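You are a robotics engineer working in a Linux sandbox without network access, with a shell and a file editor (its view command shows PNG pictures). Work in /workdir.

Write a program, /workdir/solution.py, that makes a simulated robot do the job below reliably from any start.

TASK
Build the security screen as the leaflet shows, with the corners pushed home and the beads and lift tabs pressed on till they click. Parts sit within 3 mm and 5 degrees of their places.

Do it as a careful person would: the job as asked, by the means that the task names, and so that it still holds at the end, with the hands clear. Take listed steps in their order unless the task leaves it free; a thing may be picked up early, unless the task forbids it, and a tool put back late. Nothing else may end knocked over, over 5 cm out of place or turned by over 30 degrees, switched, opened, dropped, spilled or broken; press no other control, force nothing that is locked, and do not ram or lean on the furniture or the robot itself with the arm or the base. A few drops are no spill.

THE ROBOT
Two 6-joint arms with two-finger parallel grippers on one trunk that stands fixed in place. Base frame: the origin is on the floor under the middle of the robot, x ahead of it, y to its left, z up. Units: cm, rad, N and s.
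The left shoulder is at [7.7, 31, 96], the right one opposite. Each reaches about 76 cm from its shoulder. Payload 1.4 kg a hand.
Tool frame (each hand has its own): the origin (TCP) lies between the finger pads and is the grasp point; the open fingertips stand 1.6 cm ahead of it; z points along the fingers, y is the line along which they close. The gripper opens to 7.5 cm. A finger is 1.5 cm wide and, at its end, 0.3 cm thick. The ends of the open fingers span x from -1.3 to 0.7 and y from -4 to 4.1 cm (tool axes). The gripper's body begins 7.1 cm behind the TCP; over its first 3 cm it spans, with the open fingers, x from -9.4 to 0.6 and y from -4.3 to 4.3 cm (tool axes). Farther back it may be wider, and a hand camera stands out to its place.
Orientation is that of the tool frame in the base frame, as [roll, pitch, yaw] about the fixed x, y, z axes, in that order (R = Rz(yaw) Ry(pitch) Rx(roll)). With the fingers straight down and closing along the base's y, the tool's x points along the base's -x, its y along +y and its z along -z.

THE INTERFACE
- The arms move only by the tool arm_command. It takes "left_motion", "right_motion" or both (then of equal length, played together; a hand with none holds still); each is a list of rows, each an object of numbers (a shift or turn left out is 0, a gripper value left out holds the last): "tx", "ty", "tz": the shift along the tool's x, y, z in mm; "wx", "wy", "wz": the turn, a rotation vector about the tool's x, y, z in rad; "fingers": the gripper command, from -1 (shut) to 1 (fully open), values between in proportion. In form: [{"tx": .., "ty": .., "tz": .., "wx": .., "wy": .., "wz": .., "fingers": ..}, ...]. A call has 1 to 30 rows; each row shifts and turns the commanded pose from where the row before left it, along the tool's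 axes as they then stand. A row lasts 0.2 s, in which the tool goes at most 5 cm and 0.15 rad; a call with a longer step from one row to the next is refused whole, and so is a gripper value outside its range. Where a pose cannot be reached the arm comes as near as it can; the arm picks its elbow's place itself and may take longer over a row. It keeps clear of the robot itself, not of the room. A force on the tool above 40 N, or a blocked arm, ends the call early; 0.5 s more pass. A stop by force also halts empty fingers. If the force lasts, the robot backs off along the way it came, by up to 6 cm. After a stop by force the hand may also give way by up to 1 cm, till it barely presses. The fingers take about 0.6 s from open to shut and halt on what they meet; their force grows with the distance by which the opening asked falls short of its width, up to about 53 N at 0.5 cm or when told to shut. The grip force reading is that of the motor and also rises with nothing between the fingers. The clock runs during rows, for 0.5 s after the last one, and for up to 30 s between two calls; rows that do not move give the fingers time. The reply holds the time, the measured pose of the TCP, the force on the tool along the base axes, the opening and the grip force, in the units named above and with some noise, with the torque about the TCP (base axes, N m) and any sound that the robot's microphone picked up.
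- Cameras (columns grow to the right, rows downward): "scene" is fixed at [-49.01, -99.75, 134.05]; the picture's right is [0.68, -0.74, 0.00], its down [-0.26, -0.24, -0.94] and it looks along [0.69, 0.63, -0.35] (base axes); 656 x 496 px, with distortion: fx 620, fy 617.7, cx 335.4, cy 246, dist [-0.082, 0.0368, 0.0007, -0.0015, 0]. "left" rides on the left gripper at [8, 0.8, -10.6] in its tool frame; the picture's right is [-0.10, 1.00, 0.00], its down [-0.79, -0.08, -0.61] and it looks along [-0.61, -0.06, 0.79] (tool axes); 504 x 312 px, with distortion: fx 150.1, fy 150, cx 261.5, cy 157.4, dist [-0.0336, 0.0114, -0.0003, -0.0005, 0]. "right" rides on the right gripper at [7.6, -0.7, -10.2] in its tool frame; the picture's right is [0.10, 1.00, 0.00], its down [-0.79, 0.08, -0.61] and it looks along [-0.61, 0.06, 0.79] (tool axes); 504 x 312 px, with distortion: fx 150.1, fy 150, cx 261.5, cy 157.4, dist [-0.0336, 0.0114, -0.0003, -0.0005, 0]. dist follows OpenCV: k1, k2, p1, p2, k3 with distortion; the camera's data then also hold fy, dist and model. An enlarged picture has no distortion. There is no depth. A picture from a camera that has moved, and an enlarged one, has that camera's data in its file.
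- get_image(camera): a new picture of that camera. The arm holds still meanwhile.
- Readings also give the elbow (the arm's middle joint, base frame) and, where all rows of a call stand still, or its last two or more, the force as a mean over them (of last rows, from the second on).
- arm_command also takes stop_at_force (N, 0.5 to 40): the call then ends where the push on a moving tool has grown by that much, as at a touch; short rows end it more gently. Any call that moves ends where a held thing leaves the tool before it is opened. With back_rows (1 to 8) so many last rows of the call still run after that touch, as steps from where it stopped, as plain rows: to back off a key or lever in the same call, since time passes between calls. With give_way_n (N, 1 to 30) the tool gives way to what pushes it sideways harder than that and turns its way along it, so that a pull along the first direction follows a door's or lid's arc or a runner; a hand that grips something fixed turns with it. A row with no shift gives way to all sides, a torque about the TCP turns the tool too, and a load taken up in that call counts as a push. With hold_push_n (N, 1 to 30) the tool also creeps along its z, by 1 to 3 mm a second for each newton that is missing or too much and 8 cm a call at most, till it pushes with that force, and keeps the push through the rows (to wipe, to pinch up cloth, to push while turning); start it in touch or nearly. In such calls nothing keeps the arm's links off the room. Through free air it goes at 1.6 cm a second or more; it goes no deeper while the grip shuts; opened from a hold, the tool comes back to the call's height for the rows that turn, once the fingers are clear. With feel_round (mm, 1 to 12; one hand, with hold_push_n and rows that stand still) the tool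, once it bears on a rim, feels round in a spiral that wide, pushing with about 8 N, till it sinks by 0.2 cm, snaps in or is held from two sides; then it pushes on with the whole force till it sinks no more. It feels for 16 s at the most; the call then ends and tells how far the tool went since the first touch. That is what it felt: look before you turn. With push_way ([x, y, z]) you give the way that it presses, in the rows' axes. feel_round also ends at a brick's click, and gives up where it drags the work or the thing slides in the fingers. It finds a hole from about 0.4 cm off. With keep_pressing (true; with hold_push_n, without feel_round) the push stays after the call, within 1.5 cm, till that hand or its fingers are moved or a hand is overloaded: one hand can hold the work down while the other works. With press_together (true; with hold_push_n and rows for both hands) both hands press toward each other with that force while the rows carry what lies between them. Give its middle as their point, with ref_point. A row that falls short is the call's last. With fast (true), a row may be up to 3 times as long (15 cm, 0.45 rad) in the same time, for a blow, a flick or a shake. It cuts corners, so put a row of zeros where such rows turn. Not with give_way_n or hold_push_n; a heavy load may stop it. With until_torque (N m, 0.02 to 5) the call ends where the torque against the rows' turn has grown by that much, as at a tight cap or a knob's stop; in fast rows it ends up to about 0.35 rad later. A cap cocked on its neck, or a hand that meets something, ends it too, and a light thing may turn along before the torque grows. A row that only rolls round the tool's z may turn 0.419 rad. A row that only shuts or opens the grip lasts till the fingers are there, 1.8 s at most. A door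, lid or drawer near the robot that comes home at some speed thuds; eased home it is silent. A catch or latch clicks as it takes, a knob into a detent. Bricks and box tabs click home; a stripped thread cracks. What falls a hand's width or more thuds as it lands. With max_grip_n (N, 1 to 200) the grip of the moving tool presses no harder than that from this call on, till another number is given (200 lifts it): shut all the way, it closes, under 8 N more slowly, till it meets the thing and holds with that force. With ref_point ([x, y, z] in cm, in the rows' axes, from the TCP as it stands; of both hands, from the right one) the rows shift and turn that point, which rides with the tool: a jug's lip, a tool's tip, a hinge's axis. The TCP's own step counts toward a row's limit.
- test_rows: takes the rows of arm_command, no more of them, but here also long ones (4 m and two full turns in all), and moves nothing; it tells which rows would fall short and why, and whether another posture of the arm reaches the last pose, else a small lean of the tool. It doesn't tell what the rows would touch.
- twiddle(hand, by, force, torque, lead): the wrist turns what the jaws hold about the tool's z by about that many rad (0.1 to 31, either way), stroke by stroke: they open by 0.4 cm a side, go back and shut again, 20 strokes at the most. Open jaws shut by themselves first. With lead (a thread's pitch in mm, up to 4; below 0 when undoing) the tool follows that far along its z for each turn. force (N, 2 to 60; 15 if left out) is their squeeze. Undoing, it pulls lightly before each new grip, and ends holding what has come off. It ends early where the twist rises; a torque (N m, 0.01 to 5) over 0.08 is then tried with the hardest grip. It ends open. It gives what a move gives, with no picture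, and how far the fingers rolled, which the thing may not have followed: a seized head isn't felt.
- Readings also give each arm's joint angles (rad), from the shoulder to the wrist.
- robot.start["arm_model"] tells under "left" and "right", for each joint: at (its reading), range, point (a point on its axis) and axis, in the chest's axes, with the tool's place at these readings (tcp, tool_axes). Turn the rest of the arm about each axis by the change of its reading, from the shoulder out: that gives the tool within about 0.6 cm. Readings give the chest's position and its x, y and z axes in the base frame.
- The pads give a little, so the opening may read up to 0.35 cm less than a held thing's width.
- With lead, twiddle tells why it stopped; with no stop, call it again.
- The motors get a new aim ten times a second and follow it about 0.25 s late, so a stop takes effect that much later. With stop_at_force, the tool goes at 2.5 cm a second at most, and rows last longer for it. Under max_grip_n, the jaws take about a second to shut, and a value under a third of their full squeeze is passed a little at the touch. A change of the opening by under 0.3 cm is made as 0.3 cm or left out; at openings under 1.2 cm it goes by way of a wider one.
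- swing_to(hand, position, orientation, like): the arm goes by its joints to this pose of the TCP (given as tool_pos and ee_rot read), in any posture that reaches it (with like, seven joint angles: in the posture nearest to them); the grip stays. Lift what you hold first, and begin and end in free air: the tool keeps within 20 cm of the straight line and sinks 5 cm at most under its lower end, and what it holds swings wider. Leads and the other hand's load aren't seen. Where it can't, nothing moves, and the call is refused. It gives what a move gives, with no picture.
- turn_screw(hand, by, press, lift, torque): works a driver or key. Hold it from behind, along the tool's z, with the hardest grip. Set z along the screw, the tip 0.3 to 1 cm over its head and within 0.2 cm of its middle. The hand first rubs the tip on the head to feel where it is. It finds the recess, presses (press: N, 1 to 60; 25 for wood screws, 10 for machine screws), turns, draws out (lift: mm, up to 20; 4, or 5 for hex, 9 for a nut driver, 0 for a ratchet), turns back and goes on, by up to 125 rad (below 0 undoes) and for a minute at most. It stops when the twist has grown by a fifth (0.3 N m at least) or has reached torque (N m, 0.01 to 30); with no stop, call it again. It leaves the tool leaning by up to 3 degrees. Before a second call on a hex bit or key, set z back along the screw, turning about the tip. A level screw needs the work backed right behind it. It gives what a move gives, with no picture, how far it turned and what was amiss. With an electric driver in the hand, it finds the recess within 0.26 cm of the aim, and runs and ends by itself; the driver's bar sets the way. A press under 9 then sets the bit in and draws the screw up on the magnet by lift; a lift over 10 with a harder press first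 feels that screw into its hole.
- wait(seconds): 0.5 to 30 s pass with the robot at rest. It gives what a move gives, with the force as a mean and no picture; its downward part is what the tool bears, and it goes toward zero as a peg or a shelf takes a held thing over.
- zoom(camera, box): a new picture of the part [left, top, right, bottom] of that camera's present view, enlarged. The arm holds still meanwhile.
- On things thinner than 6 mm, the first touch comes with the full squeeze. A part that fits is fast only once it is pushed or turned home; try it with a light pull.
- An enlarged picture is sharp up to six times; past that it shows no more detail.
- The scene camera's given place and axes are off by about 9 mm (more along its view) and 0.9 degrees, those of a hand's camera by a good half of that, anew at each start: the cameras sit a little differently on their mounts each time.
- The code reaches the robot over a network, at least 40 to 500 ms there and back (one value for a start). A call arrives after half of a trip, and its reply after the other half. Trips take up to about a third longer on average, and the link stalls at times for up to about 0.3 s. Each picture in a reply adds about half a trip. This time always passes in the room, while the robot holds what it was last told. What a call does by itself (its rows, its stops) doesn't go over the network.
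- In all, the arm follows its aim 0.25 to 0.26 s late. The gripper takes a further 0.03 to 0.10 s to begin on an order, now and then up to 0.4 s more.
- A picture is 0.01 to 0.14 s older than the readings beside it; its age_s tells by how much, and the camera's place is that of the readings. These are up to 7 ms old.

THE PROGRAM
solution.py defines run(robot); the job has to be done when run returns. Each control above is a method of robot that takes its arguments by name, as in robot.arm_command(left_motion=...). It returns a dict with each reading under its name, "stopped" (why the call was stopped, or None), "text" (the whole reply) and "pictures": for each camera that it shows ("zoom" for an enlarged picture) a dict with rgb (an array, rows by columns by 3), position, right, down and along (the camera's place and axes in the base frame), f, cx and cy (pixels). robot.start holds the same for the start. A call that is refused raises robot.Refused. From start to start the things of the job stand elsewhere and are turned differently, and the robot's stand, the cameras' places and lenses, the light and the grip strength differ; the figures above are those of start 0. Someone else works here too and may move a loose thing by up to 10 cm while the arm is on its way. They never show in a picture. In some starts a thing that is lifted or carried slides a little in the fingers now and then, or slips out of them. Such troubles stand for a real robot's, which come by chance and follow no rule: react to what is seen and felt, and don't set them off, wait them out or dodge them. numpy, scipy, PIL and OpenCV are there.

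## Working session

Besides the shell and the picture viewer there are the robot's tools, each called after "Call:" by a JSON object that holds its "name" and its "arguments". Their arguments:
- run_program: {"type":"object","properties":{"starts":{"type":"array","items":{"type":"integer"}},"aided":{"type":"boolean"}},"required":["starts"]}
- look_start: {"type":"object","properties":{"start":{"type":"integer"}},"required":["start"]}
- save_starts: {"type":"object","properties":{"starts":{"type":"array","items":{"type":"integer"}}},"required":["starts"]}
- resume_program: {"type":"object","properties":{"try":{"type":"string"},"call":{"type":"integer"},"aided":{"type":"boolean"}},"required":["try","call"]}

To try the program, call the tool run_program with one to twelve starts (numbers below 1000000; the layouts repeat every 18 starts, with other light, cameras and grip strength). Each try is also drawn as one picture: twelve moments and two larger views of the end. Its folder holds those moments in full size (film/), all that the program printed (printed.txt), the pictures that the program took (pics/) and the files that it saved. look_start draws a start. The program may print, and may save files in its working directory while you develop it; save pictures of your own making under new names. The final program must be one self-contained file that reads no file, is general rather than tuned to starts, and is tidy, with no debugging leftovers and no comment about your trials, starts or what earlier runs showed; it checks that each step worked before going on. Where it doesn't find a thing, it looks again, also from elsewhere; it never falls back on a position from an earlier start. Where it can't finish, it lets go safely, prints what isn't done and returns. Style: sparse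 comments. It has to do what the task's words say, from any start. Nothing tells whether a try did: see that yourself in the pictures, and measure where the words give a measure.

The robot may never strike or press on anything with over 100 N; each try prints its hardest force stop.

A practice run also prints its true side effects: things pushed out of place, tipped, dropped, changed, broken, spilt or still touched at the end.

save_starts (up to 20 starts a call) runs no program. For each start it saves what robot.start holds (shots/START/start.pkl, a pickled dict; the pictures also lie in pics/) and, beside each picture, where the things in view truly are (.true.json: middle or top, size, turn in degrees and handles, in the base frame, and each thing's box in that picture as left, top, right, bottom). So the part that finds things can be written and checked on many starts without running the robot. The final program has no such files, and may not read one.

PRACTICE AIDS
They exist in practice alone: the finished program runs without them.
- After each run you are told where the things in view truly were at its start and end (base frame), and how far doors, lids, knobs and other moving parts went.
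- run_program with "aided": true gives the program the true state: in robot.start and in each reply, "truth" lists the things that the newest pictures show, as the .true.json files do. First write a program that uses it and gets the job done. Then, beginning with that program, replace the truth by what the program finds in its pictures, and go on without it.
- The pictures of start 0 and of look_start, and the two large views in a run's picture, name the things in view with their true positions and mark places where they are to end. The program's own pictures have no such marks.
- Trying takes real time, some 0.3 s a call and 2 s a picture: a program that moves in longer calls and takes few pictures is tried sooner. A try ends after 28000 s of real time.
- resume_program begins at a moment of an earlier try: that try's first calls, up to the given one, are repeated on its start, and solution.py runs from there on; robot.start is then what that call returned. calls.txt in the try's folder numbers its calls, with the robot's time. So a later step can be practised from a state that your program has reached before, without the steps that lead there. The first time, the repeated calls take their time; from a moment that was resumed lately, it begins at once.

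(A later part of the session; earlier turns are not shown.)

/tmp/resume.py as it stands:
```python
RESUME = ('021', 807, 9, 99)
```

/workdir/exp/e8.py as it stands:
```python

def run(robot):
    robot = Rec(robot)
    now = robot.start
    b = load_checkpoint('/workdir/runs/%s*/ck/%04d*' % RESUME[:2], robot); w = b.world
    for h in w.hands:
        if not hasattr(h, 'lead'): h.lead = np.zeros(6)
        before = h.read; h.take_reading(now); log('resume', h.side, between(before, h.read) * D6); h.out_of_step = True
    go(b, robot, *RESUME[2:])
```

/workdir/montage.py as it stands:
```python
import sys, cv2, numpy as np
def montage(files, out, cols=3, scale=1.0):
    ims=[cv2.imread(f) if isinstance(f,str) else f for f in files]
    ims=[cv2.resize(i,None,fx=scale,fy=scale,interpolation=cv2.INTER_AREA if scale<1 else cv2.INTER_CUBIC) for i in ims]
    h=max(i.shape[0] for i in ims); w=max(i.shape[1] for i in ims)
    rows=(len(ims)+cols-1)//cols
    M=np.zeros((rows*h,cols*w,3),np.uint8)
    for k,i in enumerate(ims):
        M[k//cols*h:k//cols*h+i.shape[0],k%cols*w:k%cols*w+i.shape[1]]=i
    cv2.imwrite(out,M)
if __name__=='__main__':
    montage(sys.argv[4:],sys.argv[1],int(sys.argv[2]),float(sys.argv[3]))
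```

```bash
cd /workdir && L=runs/022_start4/log.txt; grep -E "resume|view gaps|push_in|REFOUND" $L | cut -c1-120;  sed -n '/STEP 10/,$p' $L | cut -c1-200; ls runs/022_start4/ov | tail -8 | tr '\n' ' '; python montage.py v/a.png 3 0.55 $(ls runs/022_start4/ov/* | tail -4) runs/022_start4/film/11*
```

```text
[807 0] resume left [ 0.02 -0.03 -0.07  0.01 -0.17  0.11]
[807 0] resume right [ 0.2   0.31  0.12  0.52 -0.74 -0.04]
[814 709] REFOUND <studded rail [28.6 30.5]>
[814 709] REFOUND <corner [30.1 19.3]>
[814 709] REFOUND <corner [29.2 42. ]>
[820 719]    view gaps [ 0.08  0.02 -0.    0.01  2.12 -0.02  2.23 -0.02] skew -0.47 [np.float64(0.18), np.float64(0.44)]
[826 722]    view gaps [ 0.11  0.02 -0.01  0.    2.18  0.04  2.23 -0.  ] skew -0.49 [np.float64(0.27), np.float64(0.44)]
[826 722] push_in top rail
[916 780]    view gaps [ 0.11  0.    0.01 -0.02  0.64  0.59 -0.03  0.  ] skew 0.12 [np.float64(-0.0), np.float64(-0.02)]
[916 780] push_in top rail
[970 818]    view gaps [ 0.2  -0.01  0.07 -0.01 -0.03  0.59 -0.04  0.01] skew 0.00 [np.float64(0.0), np.float64(-0.0)]
[970 818] push_in left rail
[1022 851]    view gaps [ 0.03 -0.03 -0.   -0.02  0.02  0.01 -0.02 -0.01] skew -0.03 [np.float64(0.01), np.float64(-0.02
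[1022 851] === STEP 10 lay_mesh [] cpu 29
[1022 851]    mesh plan [-4. -1. 56.] slope 42.0 low 2.5792226728860257
[1025 858]    fit right [ 0.2   0.21  0.5   1.35 -0.52 -0.04] mesh [ 0.03 -0.04  0.03 -1.64  0.24  0.38]
[1025 858]    agree mesh 0.71 17
[1029 863]    settle [ 0.02 -0.05  0.03  0.09 -0.03 -0.22] push [-0.52  0.1   1.46]
[1033 875] vantage left ..
[1036 880]    fit left [ 0.   -0.07  0.04 -0.09 -0.06 -0.06] mesh [-0.32  0.43 -0.76  0.59  7.12 -5.08]
[1036 880]    agree mesh 0.63 23
[1036 880]    fit left [-0.    0.    0.01 -0.   -0.01 -0.  ] mesh [ 0.02  0.06  0.05  0.03  0.53 -0.58]
[1036 880]    agree mesh 0.61 23
[1036 880]    mesh miss [-0.79  1.28  5.59  0.17] edge z [79.23 76.59 94.06]
[1036 880]    truth security mesh panel [33.6, 32.5, 85.9] 97.0 46 | mine [34.09 32.8  86.05] -82.1 44.4
[1036 880]    mesh plan [-4. -1. 56.] slope 45.0 low 2.5792226728860257
[1037 882]    settle [-0.02  0.16  0.1  -0.21  0.21 -0.  ] push [0.32 0.53 1.14]
[1039 882]    fit left [ 0.    0.    0.01 -0.01  0.    0.01] mesh [-0.14 -0.22 -0.14 -1.02  0.41 -0.17]
[1039 882]    agree mesh 0.67 17
[1039 882]    fit left [-0.  0.  0. -0.  0. -0.] mesh [ 0.11  0.01  0.01  0.1   1.4  -1.27]
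[1039 882]    agree mesh 0.68 17
[1039 882]    mesh miss [-1.01  0.19  6.19 -0.04] edge z [77.35 76.74 94.08]
[1039 882]    truth security mesh panel [34.0, 33.0, 85.5] 94.0 49 | mine [34.72 33.05 85.64] -84.9 46.0
[1043 886]   reply: None ['right hand out of reach, approached as far as the arm can: row 1 (row 1: joint 6 at its end (1 is at the shoulder); short by 0.3 cm and 0.052 rad)']
[1043 886] FAILED the right arm was stopped
1022_l_3.jpg 1022_l_4.jpg 1025_r_0.jpg 1025_r_1.jpg 1036_l_0.jpg 1036_l_1.jpg 1039_l_0.jpg 1039_l_1.jpg 
```

View /workdir/v/a.png

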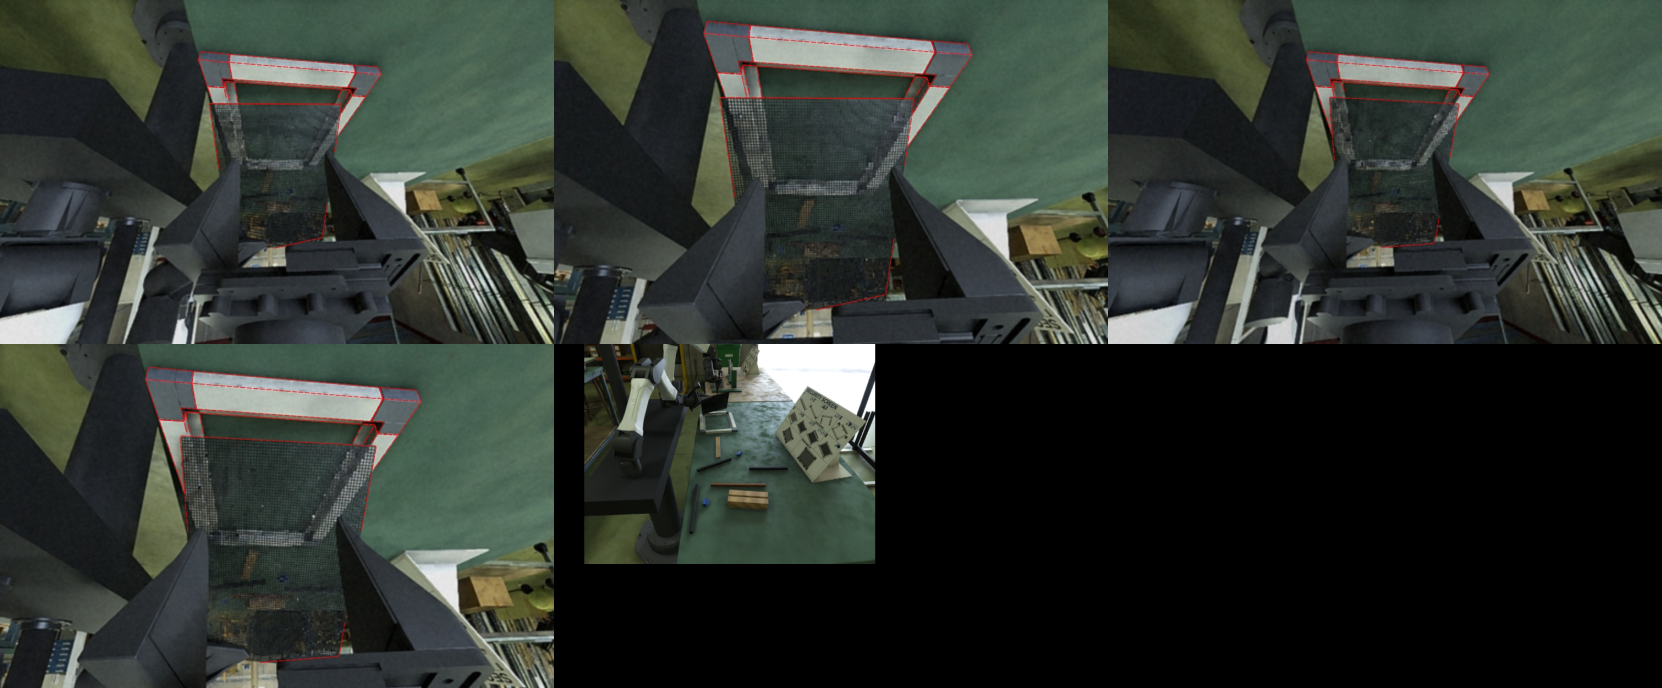

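```bash
cd /workdir && wc -l src/*.py exp/*.py *.py && cat build.sh res.sh ed.py
```

```text
    74 src/a_math.py
    72 src/b_kin.py
   124 src/c_shapes.py
   176 src/d_edges.py
   195 src/e_hand.py
   216 src/f_world.py
   190 src/g_plan.py
    58 src/h_grips.py
   219 src/i_handle.py
   273 src/k_build.py
   181 src/l_mesh.py
    84 src/m_trim.py
    64 src/n_job.py
    32 exp/e1.py
    35 exp/e2.py
    25 exp/e3.py
    35 exp/e4.py
    22 exp/e5.py
    22 exp/e6.py
     7 exp/e7.py
     9 exp/e8.py
    56 exp/lib.py
    35 exp/steps.py
    65 exp/trace.py
    63 ba.py
    32 dev.py
    25 dims.py
     9 ed.py
    28 exp_base.py
    43 fingfit.py
    83 harness.py
    26 kinfit.py
    36 mock.py
    12 montage.py
    11 plot.py
  2119 solution.py
    16 stiff.py
  4772 total
#!/bin/bash
# usage: build.sh [extra files...]   (no args: the final program)
cd /workdir && cat src/*.py "$@" > solution.py
#!/bin/bash
# res.sh RUN CKNUM FIRST [LAST]
echo "RESUME = ('$1', $2, $3, ${4:-99})" > /tmp/resume.py; /workdir/build.sh harness.py exp/trace.py exp/steps.py /tmp/resume.py exp/e8.py
def sub(p, *pairs):
    s=open(p).read()
    for a,b in pairs:
        assert s.count(a)==1,(p,a,s.count(a))
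        s=s.replace(a,b)
    open(p,'w').write(s)
def cut(p,a,b,new):
    s=open(p).read(); i=s.index(a); j=s.index(b,i) if b else len(s)
    open(p,'w').write(s[:i]+new+s[j:])
```

```bash
cd /workdir && cat src/a_math.py src/b_kin.py src/c_shapes.py
```

```text
import itertools
from collections import namedtuple

import cv2
import numpy as np
from scipy import ndimage
from scipy.spatial import ConvexHull, cKDTree
from scipy.spatial.transform import Rotation

PI = np.pi
DEG = PI / 180
UP = np.array([0.0, 0.0, 1.0])


# ---------------------------------------------------------------- poses

def rot(vector):
    return cv2.Rodrigues(np.asarray(vector, float))[0]


def rotvec(matrix):
    return Rotation.from_matrix(matrix[:3, :3]).as_rotvec()


def pose(position=(0, 0, 0), rotation=None):
    T = np.eye(4)
    T[:3, 3] = position
    if rotation is not None:
        T[:3, :3] = rotation
    return T


def flat(x, y, yaw, z=0.0):
    return pose((x, y, z), rot((0, 0, yaw)))


def inv(T):
    return pose(-T[:3, :3].T @ T[:3, 3], T[:3, :3].T)


def apply(T, points):
    return np.asarray(points, float) @ T[:3, :3].T + T[:3, 3]


def yaw_of(T):
    return np.arctan2(T[1, 0], T[0, 0])


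def wrap(angle):
    return (angle + PI) % (2 * PI) - PI


def norm(vector):
    return np.linalg.norm(vector, axis=-1)


def unit(vector):
    vector = np.asarray(vector, float)
    return vector / (norm(vector)[..., None] + 1e-12)


def shifted(T, shift):
    return pose(T[:3, 3] + shift, T[:3, :3])


def nudged(T, step):
    """T shifted by step[:3] and turned about its own origin by step[3:], in base axes."""
    return pose(T[:3, 3] + step[:3], rot(step[3:]) @ T[:3, :3])


def between(A, B):
    """The step for which nudged(A, step) is B."""
    return np.r_[B[:3, 3] - A[:3, 3], rotvec(B[:3, :3] @ A[:3, :3].T)]


# ---------------------------------------------------------------- kinematics

class Chain:
    """Closed-form kinematics. Joints: base yaw, three pitches, wrist swing, tool roll."""

    def __init__(self, model, chest):
        R, t, points, axes = np.eye(3), np.zeros(3), [], []
        used = [i for i, axis in enumerate(model["axis"]) if norm(np.array(axis)) > 0.5]
        for i in used:
            axis, point = unit(model["axis"][i]), np.array(model["point"][i])
            points.append(R @ point + t + chest)
            axes.append(R @ axis)
            back = rot(-model["at"][i] * axis)
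            t, R = t + R @ (point - back @ point), R @ back
        tool_axes = R @ np.array(model["tool_axes"]).T
        self.base = np.r_[points[0][:2], points[1][2]]
        self.shoulder = points[1][0] - points[0][0]
        self.upper = points[2][2] - points[1][2]
        fore = points[3] - points[2]
        self.fore, self.crook = np.hypot(fore[0], fore[2]), np.arctan2(fore[0], fore[2])
        self.neck = points[4][2] - points[3][2]
        self.wrist = tool_axes.T @ (points[3] + self.neck * UP - (R @ model["tcp"] + t + chest))
        self.sign = np.sign([axes[0][2], axes[1][1], axes[2][1], axes[3][1], axes[4][0], axes[5] @ tool_axes[:, 2]])
        self.zero = np.array([0, 0, 0, 0, np.arctan2(-tool_axes[1, 2], tool_axes[2, 2]), 0])
        self.used = used
        ends = np.array(model["range"])[used] * self.sign[:, None] + self.zero[:, None]
        self.low, self.high = ends.min(1), ends.max(1)
        self.low[2] = 0.1 - self.crook

    def from_reading(self, angles):
        return np.array(angles)[self.used] * self.sign + self.zero

    def frames(self, q):
        """Points on the six joint axes, the axes, and the tool's pose."""
        out, side = np.array([np.cos(q[0]), np.sin(q[0]), 0]), np.array([-np.sin(q[0]), np.cos(q[0]), 0])
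        points = [self.base, self.base + self.shoulder * out]
        pitch = q[1] + q[2] + q[3]
        for length, angle in ((self.upper, q[1]), (self.fore, q[1] + q[2] + self.crook), (self.neck, pitch)):
            points.append(points[-1] + length * (np.sin(angle) * out + np.cos(angle) * UP))
        neck = rot(q[0] * UP) @ rot((0, pitch, 0))
        R = neck @ rot((q[4], 0, 0)) @ rot(q[5] * UP)
        axes = np.array([UP, side, side, side, neck[:, 0], R[:, 2]])
        return np.array(points + points[-1:]), axes, pose(points[-1] - R @ self.wrist, R)

    def forward(self, q):
        return self.frames(q)[2]

    def jacobian(self, q):
        points, axes, T = self.frames(q)
        return np.vstack([np.cross(axes, T[:3, 3] - points).T, axes.T])

    def inverse(self, T):
        """Joint angles for one pose or a stack of poses, and the angle left to the nearest limit."""
        R = T[..., :3, :3]
        w = T[..., :3, 3] + R @ self.wrist - self.base
        yaw = np.arctan2(w[..., 1], w[..., 0])
        c, s = np.cos(yaw)[..., None], np.sin(yaw)[..., None]
        out, side, up = c * R[..., 0, :] + s * R[..., 1, :], c * R[..., 1, :] - s * R[..., 0, :], R[..., 2, :]
        swing = -np.arcsin(np.clip(side[..., 2], -1, 1))
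        pitch = np.arctan2(out[..., 2], up[..., 2]) % (2 * PI)
        roll = np.arctan2(side[..., 0], side[..., 1])
        r = np.hypot(w[..., 0], w[..., 1]) - self.shoulder - self.neck * np.sin(pitch)
        z = w[..., 2] - self.neck * np.cos(pitch)
        cosine = (r * r + z * z - self.upper ** 2 - self.fore ** 2) / (2 * self.upper * self.fore)
        bend = np.arccos(np.clip(cosine, -1, 1))
        lift = np.arctan2(r, z) - np.arctan2(self.fore * np.sin(bend), self.upper + self.fore * np.cos(bend))
        elbow = bend - self.crook
        q = np.stack([yaw, lift, elbow, pitch - lift - elbow, swing, roll], -1)
        room = np.minimum(q - self.low, self.high - q).min(-1)
        return q, room - np.maximum(cosine - 1, 0)


# ---------------------------------------------------------------- shapes (cm)

class Solid:
    """A convex piece: its corners, face planes and sharp edges."""

    def __init__(self, points, sharp=True):
        points = np.array(points, float)
        hull = ConvexHull(points)
        self.points = points[hull.vertices]
        self.planes = np.unique(hull.equations.round(6) + 0.0, axis=0)
        on = np.abs(self.points @ self.planes[:, :3].T + self.planes[:, 3]) < 1e-4
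        pairs = itertools.combinations(range(len(self.points)), 2) if sharp else ()
        self.edges = [self.points[[i, j]] for i, j in pairs if (on[i] & on[j]).sum() > 1]

    def gap(self, points):
        return (points @ self.planes[:, :3].T + self.planes[:, 3]).max(-1)

    def entry(self, eye, rays, grow=0.0):
        """How far along each ray it enters the piece; inf for a miss."""
        rate = rays @ self.planes[:, :3].T + 1e-12
        at = (grow - self.planes[:, :3] @ eye - self.planes[:, 3]) / rate
        near = np.where(rate < 0, at, 0).max(1)
        far = np.where(rate > 0, at, np.inf).min(1)
        return np.where(near < far, near, np.inf)


class Shape:
    """A union of convex pieces, with the creases of its surface as straight segments."""

    def __init__(self, *solids):
        self.solids = solids
        self.points = np.vstack([s.points for s in solids])
        self.middle = (self.points.min(0) + self.points.max(0)) / 2
        edges = []
        turn = (np.arange(24) + 0.5) * PI / 12
        for a, b in (edge for s in solids for edge in s.edges):
            n = max(2, int(round(norm(b - a) / 0.05)))
            across = np.linalg.svd((b - a)[None])[2][1:]
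            ring = 0.01 * np.c_[np.cos(turn), np.sin(turn)] @ across
            along = a + (b - a) * ((np.arange(n) + 0.5) / n)[:, None]
            filled = (self.gap(along[:, None] + ring) < 0).mean(1)
            for run in ndimage.find_objects(ndimage.label((abs(filled - 0.5) > 0.05) & (filled < 0.95))[0]):
                ends = a + (b - a) * np.array([[run[0].start], [run[0].stop]]) / n
                if not any(norm(ends.mean(0) - e.mean(0)) < 0.02 for e in edges):
                    edges.append(ends)
        self.edges = np.array(edges).reshape(-1, 2, 3)
        dots = np.vstack([self.points] + [np.linspace(a, b, int(norm(b - a)) + 2) for s in solids for a, b in s.edges])
        self.dots = dots[np.unique(np.floor(dots / 0.7), axis=0, return_index=True)[1]]

    def gap(self, points):
        return np.min([s.gap(points) for s in self.solids], axis=0)


def box(xs, ys, zs, sharp=True):
    return Solid(list(itertools.product(xs, ys, zs)), sharp)


def plate(xs, ys, height):
    """A low box, whose lower edges are lost in its shadow."""
    solid = box(xs, ys, (0, height))
    solid.edges = [edge for edge in solid.edges if edge[:, 2].min() > 0]
    return solid


def peg(x, y, radius, low, high):
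    ring = [(x + radius * np.cos(a), y + radius * np.sin(a)) for a in np.arange(8) * PI / 4]
    return Solid([(*p, z) for p in ring for z in (low, high)], sharp=False)


LONG, SHORT, TUBE, HEIGHT, FLANGE, LEDGE = 21.6, 14.6, 2.0, 1.4, 1.2, 0.25
SHOULDER, TANG, STUD = 2.2, 2.2, 6.0


def rail_shape(length, studs=()):
    """Origin under the tube's middle, x along it, the flange towards +y."""
    xs = (-length / 2, length / 2)
    walls = [box(xs, ys, (0, HEIGHT)) for ys in ((-1, -0.82), (0.82, 1))]
    walls += [box(xs, (-1, 1), zs) for zs in ((0, 0.18), (HEIGHT - 0.18, HEIGHT))]
    core = box((xs[0] + 2.4, xs[1] - 2.4), (-1, 1), (0, HEIGHT), False)
    return Shape(*walls, core, plate(xs, (1, 1 + FLANGE), LEDGE), *[peg(x, 0, 0.25, HEIGHT, 1.9) for x in studs])


def corner_shape():
    """Origin under the crossing of the tubes' axes, tangs along +x and +y."""
    tang = [(x, y * (0.78 - cut), 0.7 + z * (0.48 - cut)) for y in (-1, 1) for z in (-1, 1)
            for x, cut in ((SHOULDER, 0), (SHOULDER + TANG - 0.2, 0), (SHOULDER + TANG, 0.18))]
    return Shape(box((-1, SHOULDER), (-1, 1), (0, HEIGHT)), box((-1, 1), (1, SHOULDER), (0, HEIGHT)),
                 plate((1, SHOULDER), (1, SHOULDER), LEDGE), Solid(tang), Solid(np.array(tang)[:, [1, 0, 2]]))


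def bead_shape(length):
    section = [(a * y, 0.6 + b * z) for y, z in ((0.55, 0.5), (0.45, 0.6)) for a in (-1, 1) for b in (-1, 1)]
    return Shape(Solid([(x, *p) for x in (-length / 2, length / 2) for p in section]))


SHAPES = {
    "studded rail": rail_shape(LONG, (-STUD, STUD)),
    "top rail": rail_shape(LONG),
    "short rail": rail_shape(SHORT),
    "corner": corner_shape(),
    "short bead": bead_shape(16.8),
    "black bead": bead_shape(21.4),
    "brown bead": bead_shape(21.4),
    "tab": Shape(box((-1.4, 1.4), (-0.8, 0.8), (0, 1.0)), box((-1.4, 1.4), (-0.17, 0.17), (1.0, 2.0))),
    "fence": Shape(plate((-9.5, 9.5), (-1.1, 1.1), 0.4), *[peg(x, 0, 0.35, 0.4, 0.6) for x in (-7.5, 0, 7.5)]),
    "stand": Shape(box((-7, 7), (-2.8, 2.8), (0, 3.2))),
    "mesh": Shape(box((-11.85, 11.85), (-8.35, 8.35), (0, 0.2))),
}


def finger_shape(side, spare=0.0):
    """In tool axes, with the pad at y = 0."""
    levels = [(TIP + spare, 0.0, 0.27, -0.57), (-1.1, 0.02, 0.75, -2.85), (-4.7, 0.3, 2.23, -5.9), (-7.1, 0.3, 2.25, -9.5)]
    return Shape(*[Solid([(x, side * y, z) for z, inner, outer, back in pair for y in (inner - spare, outer + spare)
                          for x in (0.57 + spare, back - spare)], sharp=not spare) for pair in zip(levels, levels[1:])])


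TIP = 1.6
FINGERS = {side: finger_shape(side) for side in (-1, 1)}
FINGER_COVERS = {side: finger_shape(side, 0.1) for side in (-1, 1)}
PALM = Shape(box((-9.8, 1.0), (-5, 5), (-9.6, -6.9), False), box((-7.8, -1), (-3.4, 3.4), (-27, -9), False))
CAMERA_BOOM = Shape(box((-1, 11), (-2.5, 2.5), (-14, -9.5), False))
```

```bash
cd /workdir && cat src/d_edges.py src/e_hand.py
```

```text
# ---------------------------------------------------------------- matching shapes to pictures

TABLE, WHITE, GREY, BLACK, BROWN, BLUE, WOOD, MESH, UNKNOWN = range(9)
PAINT = {"studded rail": WHITE, "top rail": WHITE, "short rail": WHITE, "corner": GREY, "short bead": BLACK,
         "black bead": BLACK, "brown bead": BROWN, "tab": BLUE, "fence": WOOD, "stand": WOOD, "mesh": MESH,
         "finger": BLACK}
OPPONENT = np.array([[1 / 3, 1 / 3, 1 / 3], [1, -1, 0], [0, -1, 1]], np.float32)
NOMINAL = np.log(np.array([(70, 100, 75), (190, 190, 170), (85, 88, 85), (28, 28, 28), (110, 60, 30), (30, 65, 130),
                           (170, 125, 60), (58, 63, 62), (70, 100, 75)]) + 8.0) @ OPPONENT.T


class Body:
    """A shape placed relative to its parent: the room (None) or a hand. Its riders go along when it is moved."""

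    def __init__(self, name, rel, shape=None, parent=None):
        self.name, self.rel, self.parent = name, rel, parent
        self.shape = shape or SHAPES[name]
        self.paint = PAINT.get(name, UNKNOWN)
        self.slot, self.riders = None, []

    @property
    def T(self):
        return self.rel if self.parent is None else self.parent.T @ self.rel

    @property
    def group(self):
        return [self] + self.riders

    @property
    def points(self):
        return apply(self.T, self.shape.points)

    @property
    def middle(self):
        return apply(self.T, self.shape.middle)


class Picture:
    def __init__(self, data):
        rgb = cv2.GaussianBlur(data["rgb"].astype(np.float32), (0, 0), 0.6)
        self.rgb = rgb
        self.f, self.centre = data["f"], np.array([data["cx"], data["cy"]])
        self.size = np.array(rgb.shape[1::-1])
        u, _, v = np.linalg.svd(np.c_[data["right"], data["down"], data["along"]])
        self.given = pose(data["position"], u @ v)

    def pixels(self, local):
        return local[..., :2] / np.maximum(local[..., 2:], 0.1) * self.f + self.centre

    def rays(self, pixels):
        xy = (pixels - self.centre) / self.f
        return np.concatenate([xy, np.ones(xy.shape[:-1] + (1,))], -1)

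    def shows(self, pixels, margin=0):
        return ((pixels >= margin) & (pixels <= self.size - 1 - margin)).all(-1)

    def sample(self, pixels, image=None):
        grid = pixels.reshape(len(pixels), -1, 2).astype(np.float32)
        values = cv2.remap(self.rgb if image is None else image, grid, None, cv2.INTER_LINEAR,
                           borderMode=cv2.BORDER_REPLICATE)
        return values.reshape(pixels.shape[:-1] + (-1,))

    def tones(self, rgb):
        return np.log(rgb + 8) @ OPPONENT.T


def trace(camera, rays, bodies, grow=0.0):
    """Depth and index of the first body on each ray (camera axes, unit depth); index -1 for none."""
    depth, first = np.full(len(rays), np.inf), np.full(len(rays), -1)
    for index, body in enumerate(bodies):
        seen = inv(camera) @ body.T
        eye = inv(seen)[:3, 3]
        for solid in body.shape.solids:
            local = apply(seen, solid.points)
            if local[:, 2].max() <= 0:
                continue
            near = slice(None)
            if local[:, 2].min() > 0.1:
                xy = local[:, :2] / local[:, 2:]
                (x0, y0), (x1, y1) = xy.min(0), xy.max(0)
                near = np.flatnonzero((rays[:, 0] > x0) & (rays[:, 0] < x1) & (rays[:, 1] > y0) & (rays[:, 1] < y1))
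                if not len(near):
                    continue
            entry = solid.entry(eye, rays[near] @ seen[:3, :3], grow)
            first[near] = np.where(entry < depth[near], index, first[near])
            depth[near] = np.minimum(entry, depth[near])
    return depth, first


def segments(picture, camera, bodies, length=14):
    """The bodies' edges cut into pieces of about that many pixels: ends (body, camera axes), body and edge."""
    own, local, owner, edge = [], [], [], []
    for index, body in enumerate(bodies):
        seen = inv(camera) @ body.T
        edges = body.shape.edges
        ends = apply(seen, edges)
        span = norm(edges[:, 1] - edges[:, 0]) * picture.f / np.maximum(ends[..., 2].mean(1), 8)
        span = np.minimum(span, norm(np.diff(picture.pixels(ends), axis=1)[:, 0]))
        count = np.ceil(span / length).astype(int)
        which = np.repeat(np.arange(len(edges)), count)
        step = np.arange(len(which)) - (np.cumsum(count) - count)[which]
        share = (step[:, None] + [0.1, 0.9]) / count[which, None]
        own.append(edges[which, :1] + share[..., None] * (edges[which, 1:] - edges[which, :1]))
        local.append(apply(seen, own[-1]))
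        owner.append(np.full(len(which), index))
        edge.append(which + 200 * index)
    return [np.concatenate(column) for column in (own, local, owner, edge)]


class Matches:
    """The pieces of edge that a picture should show, and the places across them where it does show one."""

    def __init__(self, picture, camera, bodies, screens):
        self.picture, self.bodies = picture, bodies
        own, local, owner, edge = segments(picture, camera, bodies)
        pixels = picture.pixels(local)
        length = norm(pixels[:, 1] - pixels[:, 0])
        keep = np.flatnonzero((local[..., 2] > 3).all(1) & picture.shows(pixels, 3).all(1) & (length > 3))
        depth, _ = trace(camera, picture.rays(pixels[keep]).reshape(-1, 3), bodies + screens, -0.01)
        keep = keep[(depth.reshape(-1, 2) > local[keep, :, 2]).all(1)]
        normal = unit((pixels[keep, 1] - pixels[keep, 0])[:, ::-1] * [1, -1])
        beside = pixels[keep].mean(1)[:, None] + normal[:, None] * np.array([[-1.5], [1.5]])
        _, first = trace(camera, picture.rays(beside).reshape(-1, 3), bodies + screens)
        paints = np.array([b.paint for b in bodies + screens] + [TABLE])[first].reshape(-1, 2)
        known = (paints != UNKNOWN).all(1)
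        keep, self.normal, self.paints = keep[known], normal[known], paints[known]
        self.point, self.owner, self.ends = own[keep].mean(1), owner[keep], pixels[keep]
        lattice = (self.paints == MESH).any(1) & (picture.f > 10 * local[keep, 0, 2])
        self.outline = (self.paints[:, 0] != self.paints[:, 1]) & ~lattice
        self.weight = np.minimum(length[keep] / 11, 1) / (1 + np.bincount(edge[keep])[edge[keep]] / 4)
        self.place = self.trust = np.zeros((len(keep), 1))

    def search(self, reach):
        if not len(self.point):
            return self
        offsets = np.arange(-reach - 3, reach + 4)
        line = self.ends[:, :1] + np.linspace(0, 1, 7)[:, None] * (self.ends[:, 1:] - self.ends[:, :1])
        profile = self.picture.sample(line[:, :, None] + offsets[:, None] * self.normal[:, None, None]).mean(1)
        slope = norm(profile[:, 2:] - profile[:, :-2]) / 2
        before, peak, after = slope[:, 1:-3], slope[:, 2:-2], slope[:, 3:-1]
        shift = np.clip((before - after) / np.minimum(2 * (before + after - 2 * peak), -1e-6), -0.5, 0.5)
        tones = self.picture.tones(profile)
        change = (tones[:, 5:-1] - tones[:, 1:-5]) * [1, 2, 2]
        strength = norm(change) ** 2
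        trust = ((peak >= before) & (peak > after)) * strength / (strength + 0.04)
        expected = (NOMINAL[self.paints[:, 1]] - NOMINAL[self.paints[:, 0]]) * [1, 2, 2]
        agree = np.clip(0.3 + (unit(change) * unit(expected)[:, None]).sum(-1), 0.01, 1)
        trust *= np.where(self.outline[:, None], agree, 0.3)
        best = np.argsort(-trust, axis=1)[:, :5]
        self.trust = np.take_along_axis(trust, best, 1)
        middle = (self.ends.mean(1) * self.normal).sum(1)
        self.place = np.take_along_axis(offsets[3:-3] + shift, best, 1) + middle[:, None]
        return self

    def project(self, camera):
        """Updates the points' places in the base frame, the pixels gained per cm there, and the pixels off."""
        poses = np.array([b.T for b in self.bodies])[self.owner]
        self.world = np.einsum("nij,nj->ni", poses[:, :3, :3], self.point) + poses[:, :3, 3]
        local = apply(inv(camera), self.world)
        self.off = self.place - (self.picture.pixels(local) * self.normal).sum(1)[:, None]
        gain = np.c_[self.normal, -(self.normal * local[:, :2]).sum(1) / local[:, 2]] * self.picture.f / local[:, 2:]
        self.gain = gain @ camera[:3, :3].T
        self.floor = np.hypot(0.9, 0.025 * norm(gain))
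        return self

    def twist_gain(self, T):
        return np.c_[self.gain, np.cross(self.world - T[:3, 3], self.gain)]

    def residuals(self, blur):
        """Pixels off, and the support (0 to 1) that the picture gives to each piece within that blur."""
        chance = self.trust * np.exp(-0.5 * (self.off / blur[:, None]) ** 2)
        chance *= (self.outline | (blur < 2.5 * self.floor))[:, None]
        total = chance.sum(1)
        return (chance * self.off).sum(1) / (total + 1e-9), total / (total + 0.1)


# ---------------------------------------------------------------- one arm

TOP = 74.0
OPEN = 7.5
ROW_KEYS = ("tx", "ty", "tz", "wx", "wy", "wz")

# What separates an arm's readings from its true pose, and how large each part may be.
OFFSET, SAG, STRETCH, BASE, TOOL, MOUNT, SLACK = (slice(a, b) for a, b in (
    (0, 6), (6, 10), (10, 16), (16, 19), (19, 22), (22, 28), (28, 34)))
ARM_SPREAD = np.r_[0.012, [0.05] * 5, 0.002, 0.003, 0.007, 0.007, [0.004] * 6, 0.3, 0.3, 0.6, [0.1] * 3,
                   0.4, 0.4, 1.2, [0.006] * 3, [0.07] * 3, [0.003] * 3]
MID_POSTURE = np.array([0, 0.8, 1.3, 1.0, 0, 0])
STIFFNESS = np.array([8000, 8000, 8000, 1000, 1000, 1000])  # N cm per rad
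FRICTION = np.array([0.15, 0.42, 0.33, 0.42, 0.27, 0.24]) * DEG  # how far a moving joint trails its command
FLEX = 0.07  # the links' unread bending, as a share of the joints' give


class Failed(Exception):
    pass


class Hand:
    def __init__(self, robot, side):
        self.robot, self.side = robot, side
        self.chain = Chain(robot.start["arm_model"][side], np.array(robot.start["chest position"]))
        self.out = np.sign(self.chain.base[1])
        self.error = np.zeros(len(ARM_SPREAD))
        self.mount = np.eye(4)
        self.covers = [Body("cover", np.eye(4), FINGER_COVERS[s], self) for s in (-1, 1)]
        self.palm = Body("palm", np.eye(4), PALM, self)
        self.boom = Body("boom", np.eye(4), CAMERA_BOOM, self)
        self.held = self.slot = None
        self.clicks, self.bend, self.lead, self.out_of_step = 0, np.zeros(6), np.zeros(6), True
        self.take_reading(robot.start)
        self.mount = inv(self.read) @ Picture(robot.start["pictures"][side]).given
        self.update()
        self.command, self.looked_from = self.read, self.q

    def take_reading(self, reply):
        turn = Rotation.from_euler("xyz", reply[self.side + "_ee_rot"]).as_matrix()
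        self.read = pose(reply[self.side + "_tool_pos"], turn)
        self.q = self.chain.from_reading(reply[self.side + "_joint angles"])
        self.width = reply[self.side + "_width"]
        for sign, cover in zip((-1, 1), self.covers):
            cover.rel = pose((0, sign * self.width / 2, 0))
        self.update()

    def joint_errors(self, q):
        points, axes, T = self.chain.frames(q)
        centres = np.vstack([(points[1:4] + points[2:5]) / 2, points[4] + 6 * T[:3, 2]])
        weights = np.array([0.144, 0.096, 0.046, 0.108])
        load = np.array([np.cross(UP, weights[min(j - 1, 3):] @ (centres[min(j - 1, 3):] - points[j])) @ axes[j]
                         for j in range(1, 5)])
        return self.error[OFFSET] + np.r_[0, self.error[SAG] * load, 0] + self.error[STRETCH] * (q - MID_POSTURE)

    def update(self):
        """Works out the true poses of tool and camera from the readings."""
        self.true_q = self.q + self.joint_errors(self.q) - self.bend
        T = nudged(self.chain.forward(self.true_q), between(self.chain.forward(self.q), self.read))
        self.T = nudged(shifted(T, self.error[BASE]) @ pose(self.error[TOOL]), self.error[SLACK])
        self.camera = self.T @ self.mount @ nudged(np.eye(4), self.error[MOUNT])

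    def sensitivity(self):
        """How tool and camera shift and turn with each of the arm's errors."""
        kept, T, camera = self.error, self.T, self.camera
        columns = []
        for step in np.eye(len(kept)) * 1e-4:
            self.error = kept + step
            self.update()
            columns.append(np.r_[between(T, self.T), between(camera, self.camera)] / 1e-4)
        self.error = kept
        self.update()
        return np.split(np.array(columns).T, 2)

    def reading_for(self, T):
        T = shifted(nudged(T, -self.error[SLACK]) @ pose(-self.error[TOOL]), -self.error[BASE])
        q = self.chain.inverse(T)[0]
        return self.chain.forward(q - self.joint_errors(q - self.error[OFFSET]))

    def joints(self, T):
        """True joint angles for true poses, and the angle left to the nearest limit."""
        T = np.array(T)
        T[..., :3, 3] -= self.error[BASE]
        q, room = self.chain.inverse(T)
        motor = q - self.error[OFFSET]
        return q, np.minimum(room + 0.03, np.minimum(motor - self.chain.low, self.chain.high - motor).min(-1))

    def rows(self, commands, width=None):
        rows = []
        for command in commands:
            step, self.command = inv(self.command) @ command, command
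            rows.append(dict(zip(ROW_KEYS, map(float, np.r_[10 * step[:3, 3], rotvec(step)]))))
            if width is not None:
                rows[-1]["fingers"] = float(np.clip(2 * width / OPEN - 1, -1, 1))
        return rows

    def send(self, commands, width=None, **options):
        for step in np.diff(self.chain.inverse(np.array([self.command, *commands]))[0], axis=0):
            self.lead = np.clip(self.lead + step, -FRICTION, FRICTION)
        for start in range(0, len(commands), 30):
            motion = {self.side + "_motion": self.rows(commands[start:start + 30], width)}
            reply = self.robot.arm_command(**motion, **options)
            self.take_reading(reply)
            self.clicks += "click" in reply["text"]
            if reply["stopped"] or self.side + " hand out of reach" in reply["text"]:
                self.command, self.bend, self.out_of_step = self.read, np.zeros(6), True
                self.update()
                raise Failed("the %s arm was stopped" % self.side)

    def catch_up(self):
        """The commanded pose is never read out; it shows in where the tool hangs in free air."""
        shown = self.chain.forward(self.chain.inverse(self.read)[0] + self.lead)
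        self.command = nudged(self.command, between(self.command, shown) * (1 if self.out_of_step else 0.4))
        self.out_of_step = False

    def ramp(self, command, pace=1.5, count=1):
        step = between(self.command, command)
        count = max(count, int(max(norm(step[:3]) / pace, norm(step[3:]) / 0.1)) + 1)
        return [nudged(self.command, step * k / count) for k in range(1, count + 1)]

    def follow(self, targets, pace, width=None):
        commands = [self.command]
        for target in targets:
            last, step = commands[-1], between(commands[-1], target)
            count = int(max(norm(step[:3]) / pace, norm(step[3:]) / 0.145)) + 1
            commands += [nudged(last, step * k / count) for k in range(1, count + 1)]
        self.send(commands[1:], width)

    def line(self, T, pace=1.5, width=None):
        self.bend = np.zeros(6)
        now, goal = self.chain.inverse(np.array([self.read, self.reading_for(T)]))[0]
        self.send(self.ramp(self.chain.forward(goal + np.clip(goal - now, -FRICTION, FRICTION)), pace), width)

    def glide(self, T, pace=0.8):
        """Goes on in the same direction, with the lead that the command already has."""
        self.send(self.ramp(nudged(self.command, between(self.T, T)), pace))

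    def settle(self, T, within=0.05, tries=5, at=(0, 0, 0)):
        """Leads the command past T until the joints' friction has let that point of the tool get there."""
        point = pose(at)
        for _ in range(tries):
            miss = between(self.T @ point, T @ point)
            if norm(miss[:3]) < within and norm(miss[3:]) < max(within / 8, 0.006) or norm(self.push) > 5:
                break
            aim = nudged(self.command @ point, 0.85 * miss) @ inv(point)
            now, goal = self.chain.inverse(np.array([self.command, aim]))[0]
            slack = FRICTION * np.sign(goal - now) - self.lead
            self.send(self.ramp(self.chain.forward(goal + slack * np.minimum(2 * abs(goal - now) / FRICTION, 0.55))))
        return norm(between(self.T @ point, T @ point)[:3])

    def bear_down(self, force, depth):
        """Lowers the tool until it rests on something with about that force, by that depth at most."""
        start, free = self.T[2, 3], max(self.push[2], -1.5)
        for _ in range(int(depth / 0.15) + 8):
            if self.push[2] < min(free, -0.8) - force or self.T[2, 3] < start - depth:
                break
            self.send(self.ramp(shifted(self.command, -0.15 * UP)))

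    def compliance(self, q):
        """How far each joint gives to a force at the fingertips."""
        points, axes, T = self.chain.frames(q)
        return np.cross(axes, apply(T, (0, 0, 1.1)) - points) / STIFFNESS[:, None]

    @property
    def push(self):
        """The force with which the fingertips press, told by how far the joints trail their command."""
        lag = self.chain.inverse(self.command)[0] - self.q
        return np.linalg.lstsq(self.compliance(self.true_q), lag, rcond=None)[0]

    def strength(self, T, way):
        """The force that can be asked along that way at T before a joint's command meets its limit."""
        q = self.chain.inverse(self.reading_for(T))[0]
        give = self.compliance(q) @ way
        return np.min(np.where(give > 0, self.chain.high - 0.04 - q, q - self.chain.low - 0.04) / (abs(give) + 1e-9))

    def press(self, T, force):
        """Winds the joints up so that the tool, resting at T, presses with that force and stays upright."""
        q = self.chain.inverse(self.reading_for(T))[0]
        force = unit(force) * np.clip(self.strength(T, unit(force)), 0, norm(force))
        give = self.compliance(self.true_q) @ force
        start = self.chain.inverse(self.command)[0]
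        count = int(norm((q + give - start) * [40, 40, 30, 20, 20, 10]) / 1.0) + 1
        self.bend = FLEX * give
        self.send([self.chain.forward(angles) for angles in np.linspace(start, q + give, count + 1)[1:]])

    def set_width(self, width, force=200):
        self.send([self.command], width, max_grip_n=force)
        for _ in range(4):
            before = self.width
            if abs(before - width) < 0.15:
                break
            self.send([self.command])
            if abs(before - self.width) < 0.05:
                break
```

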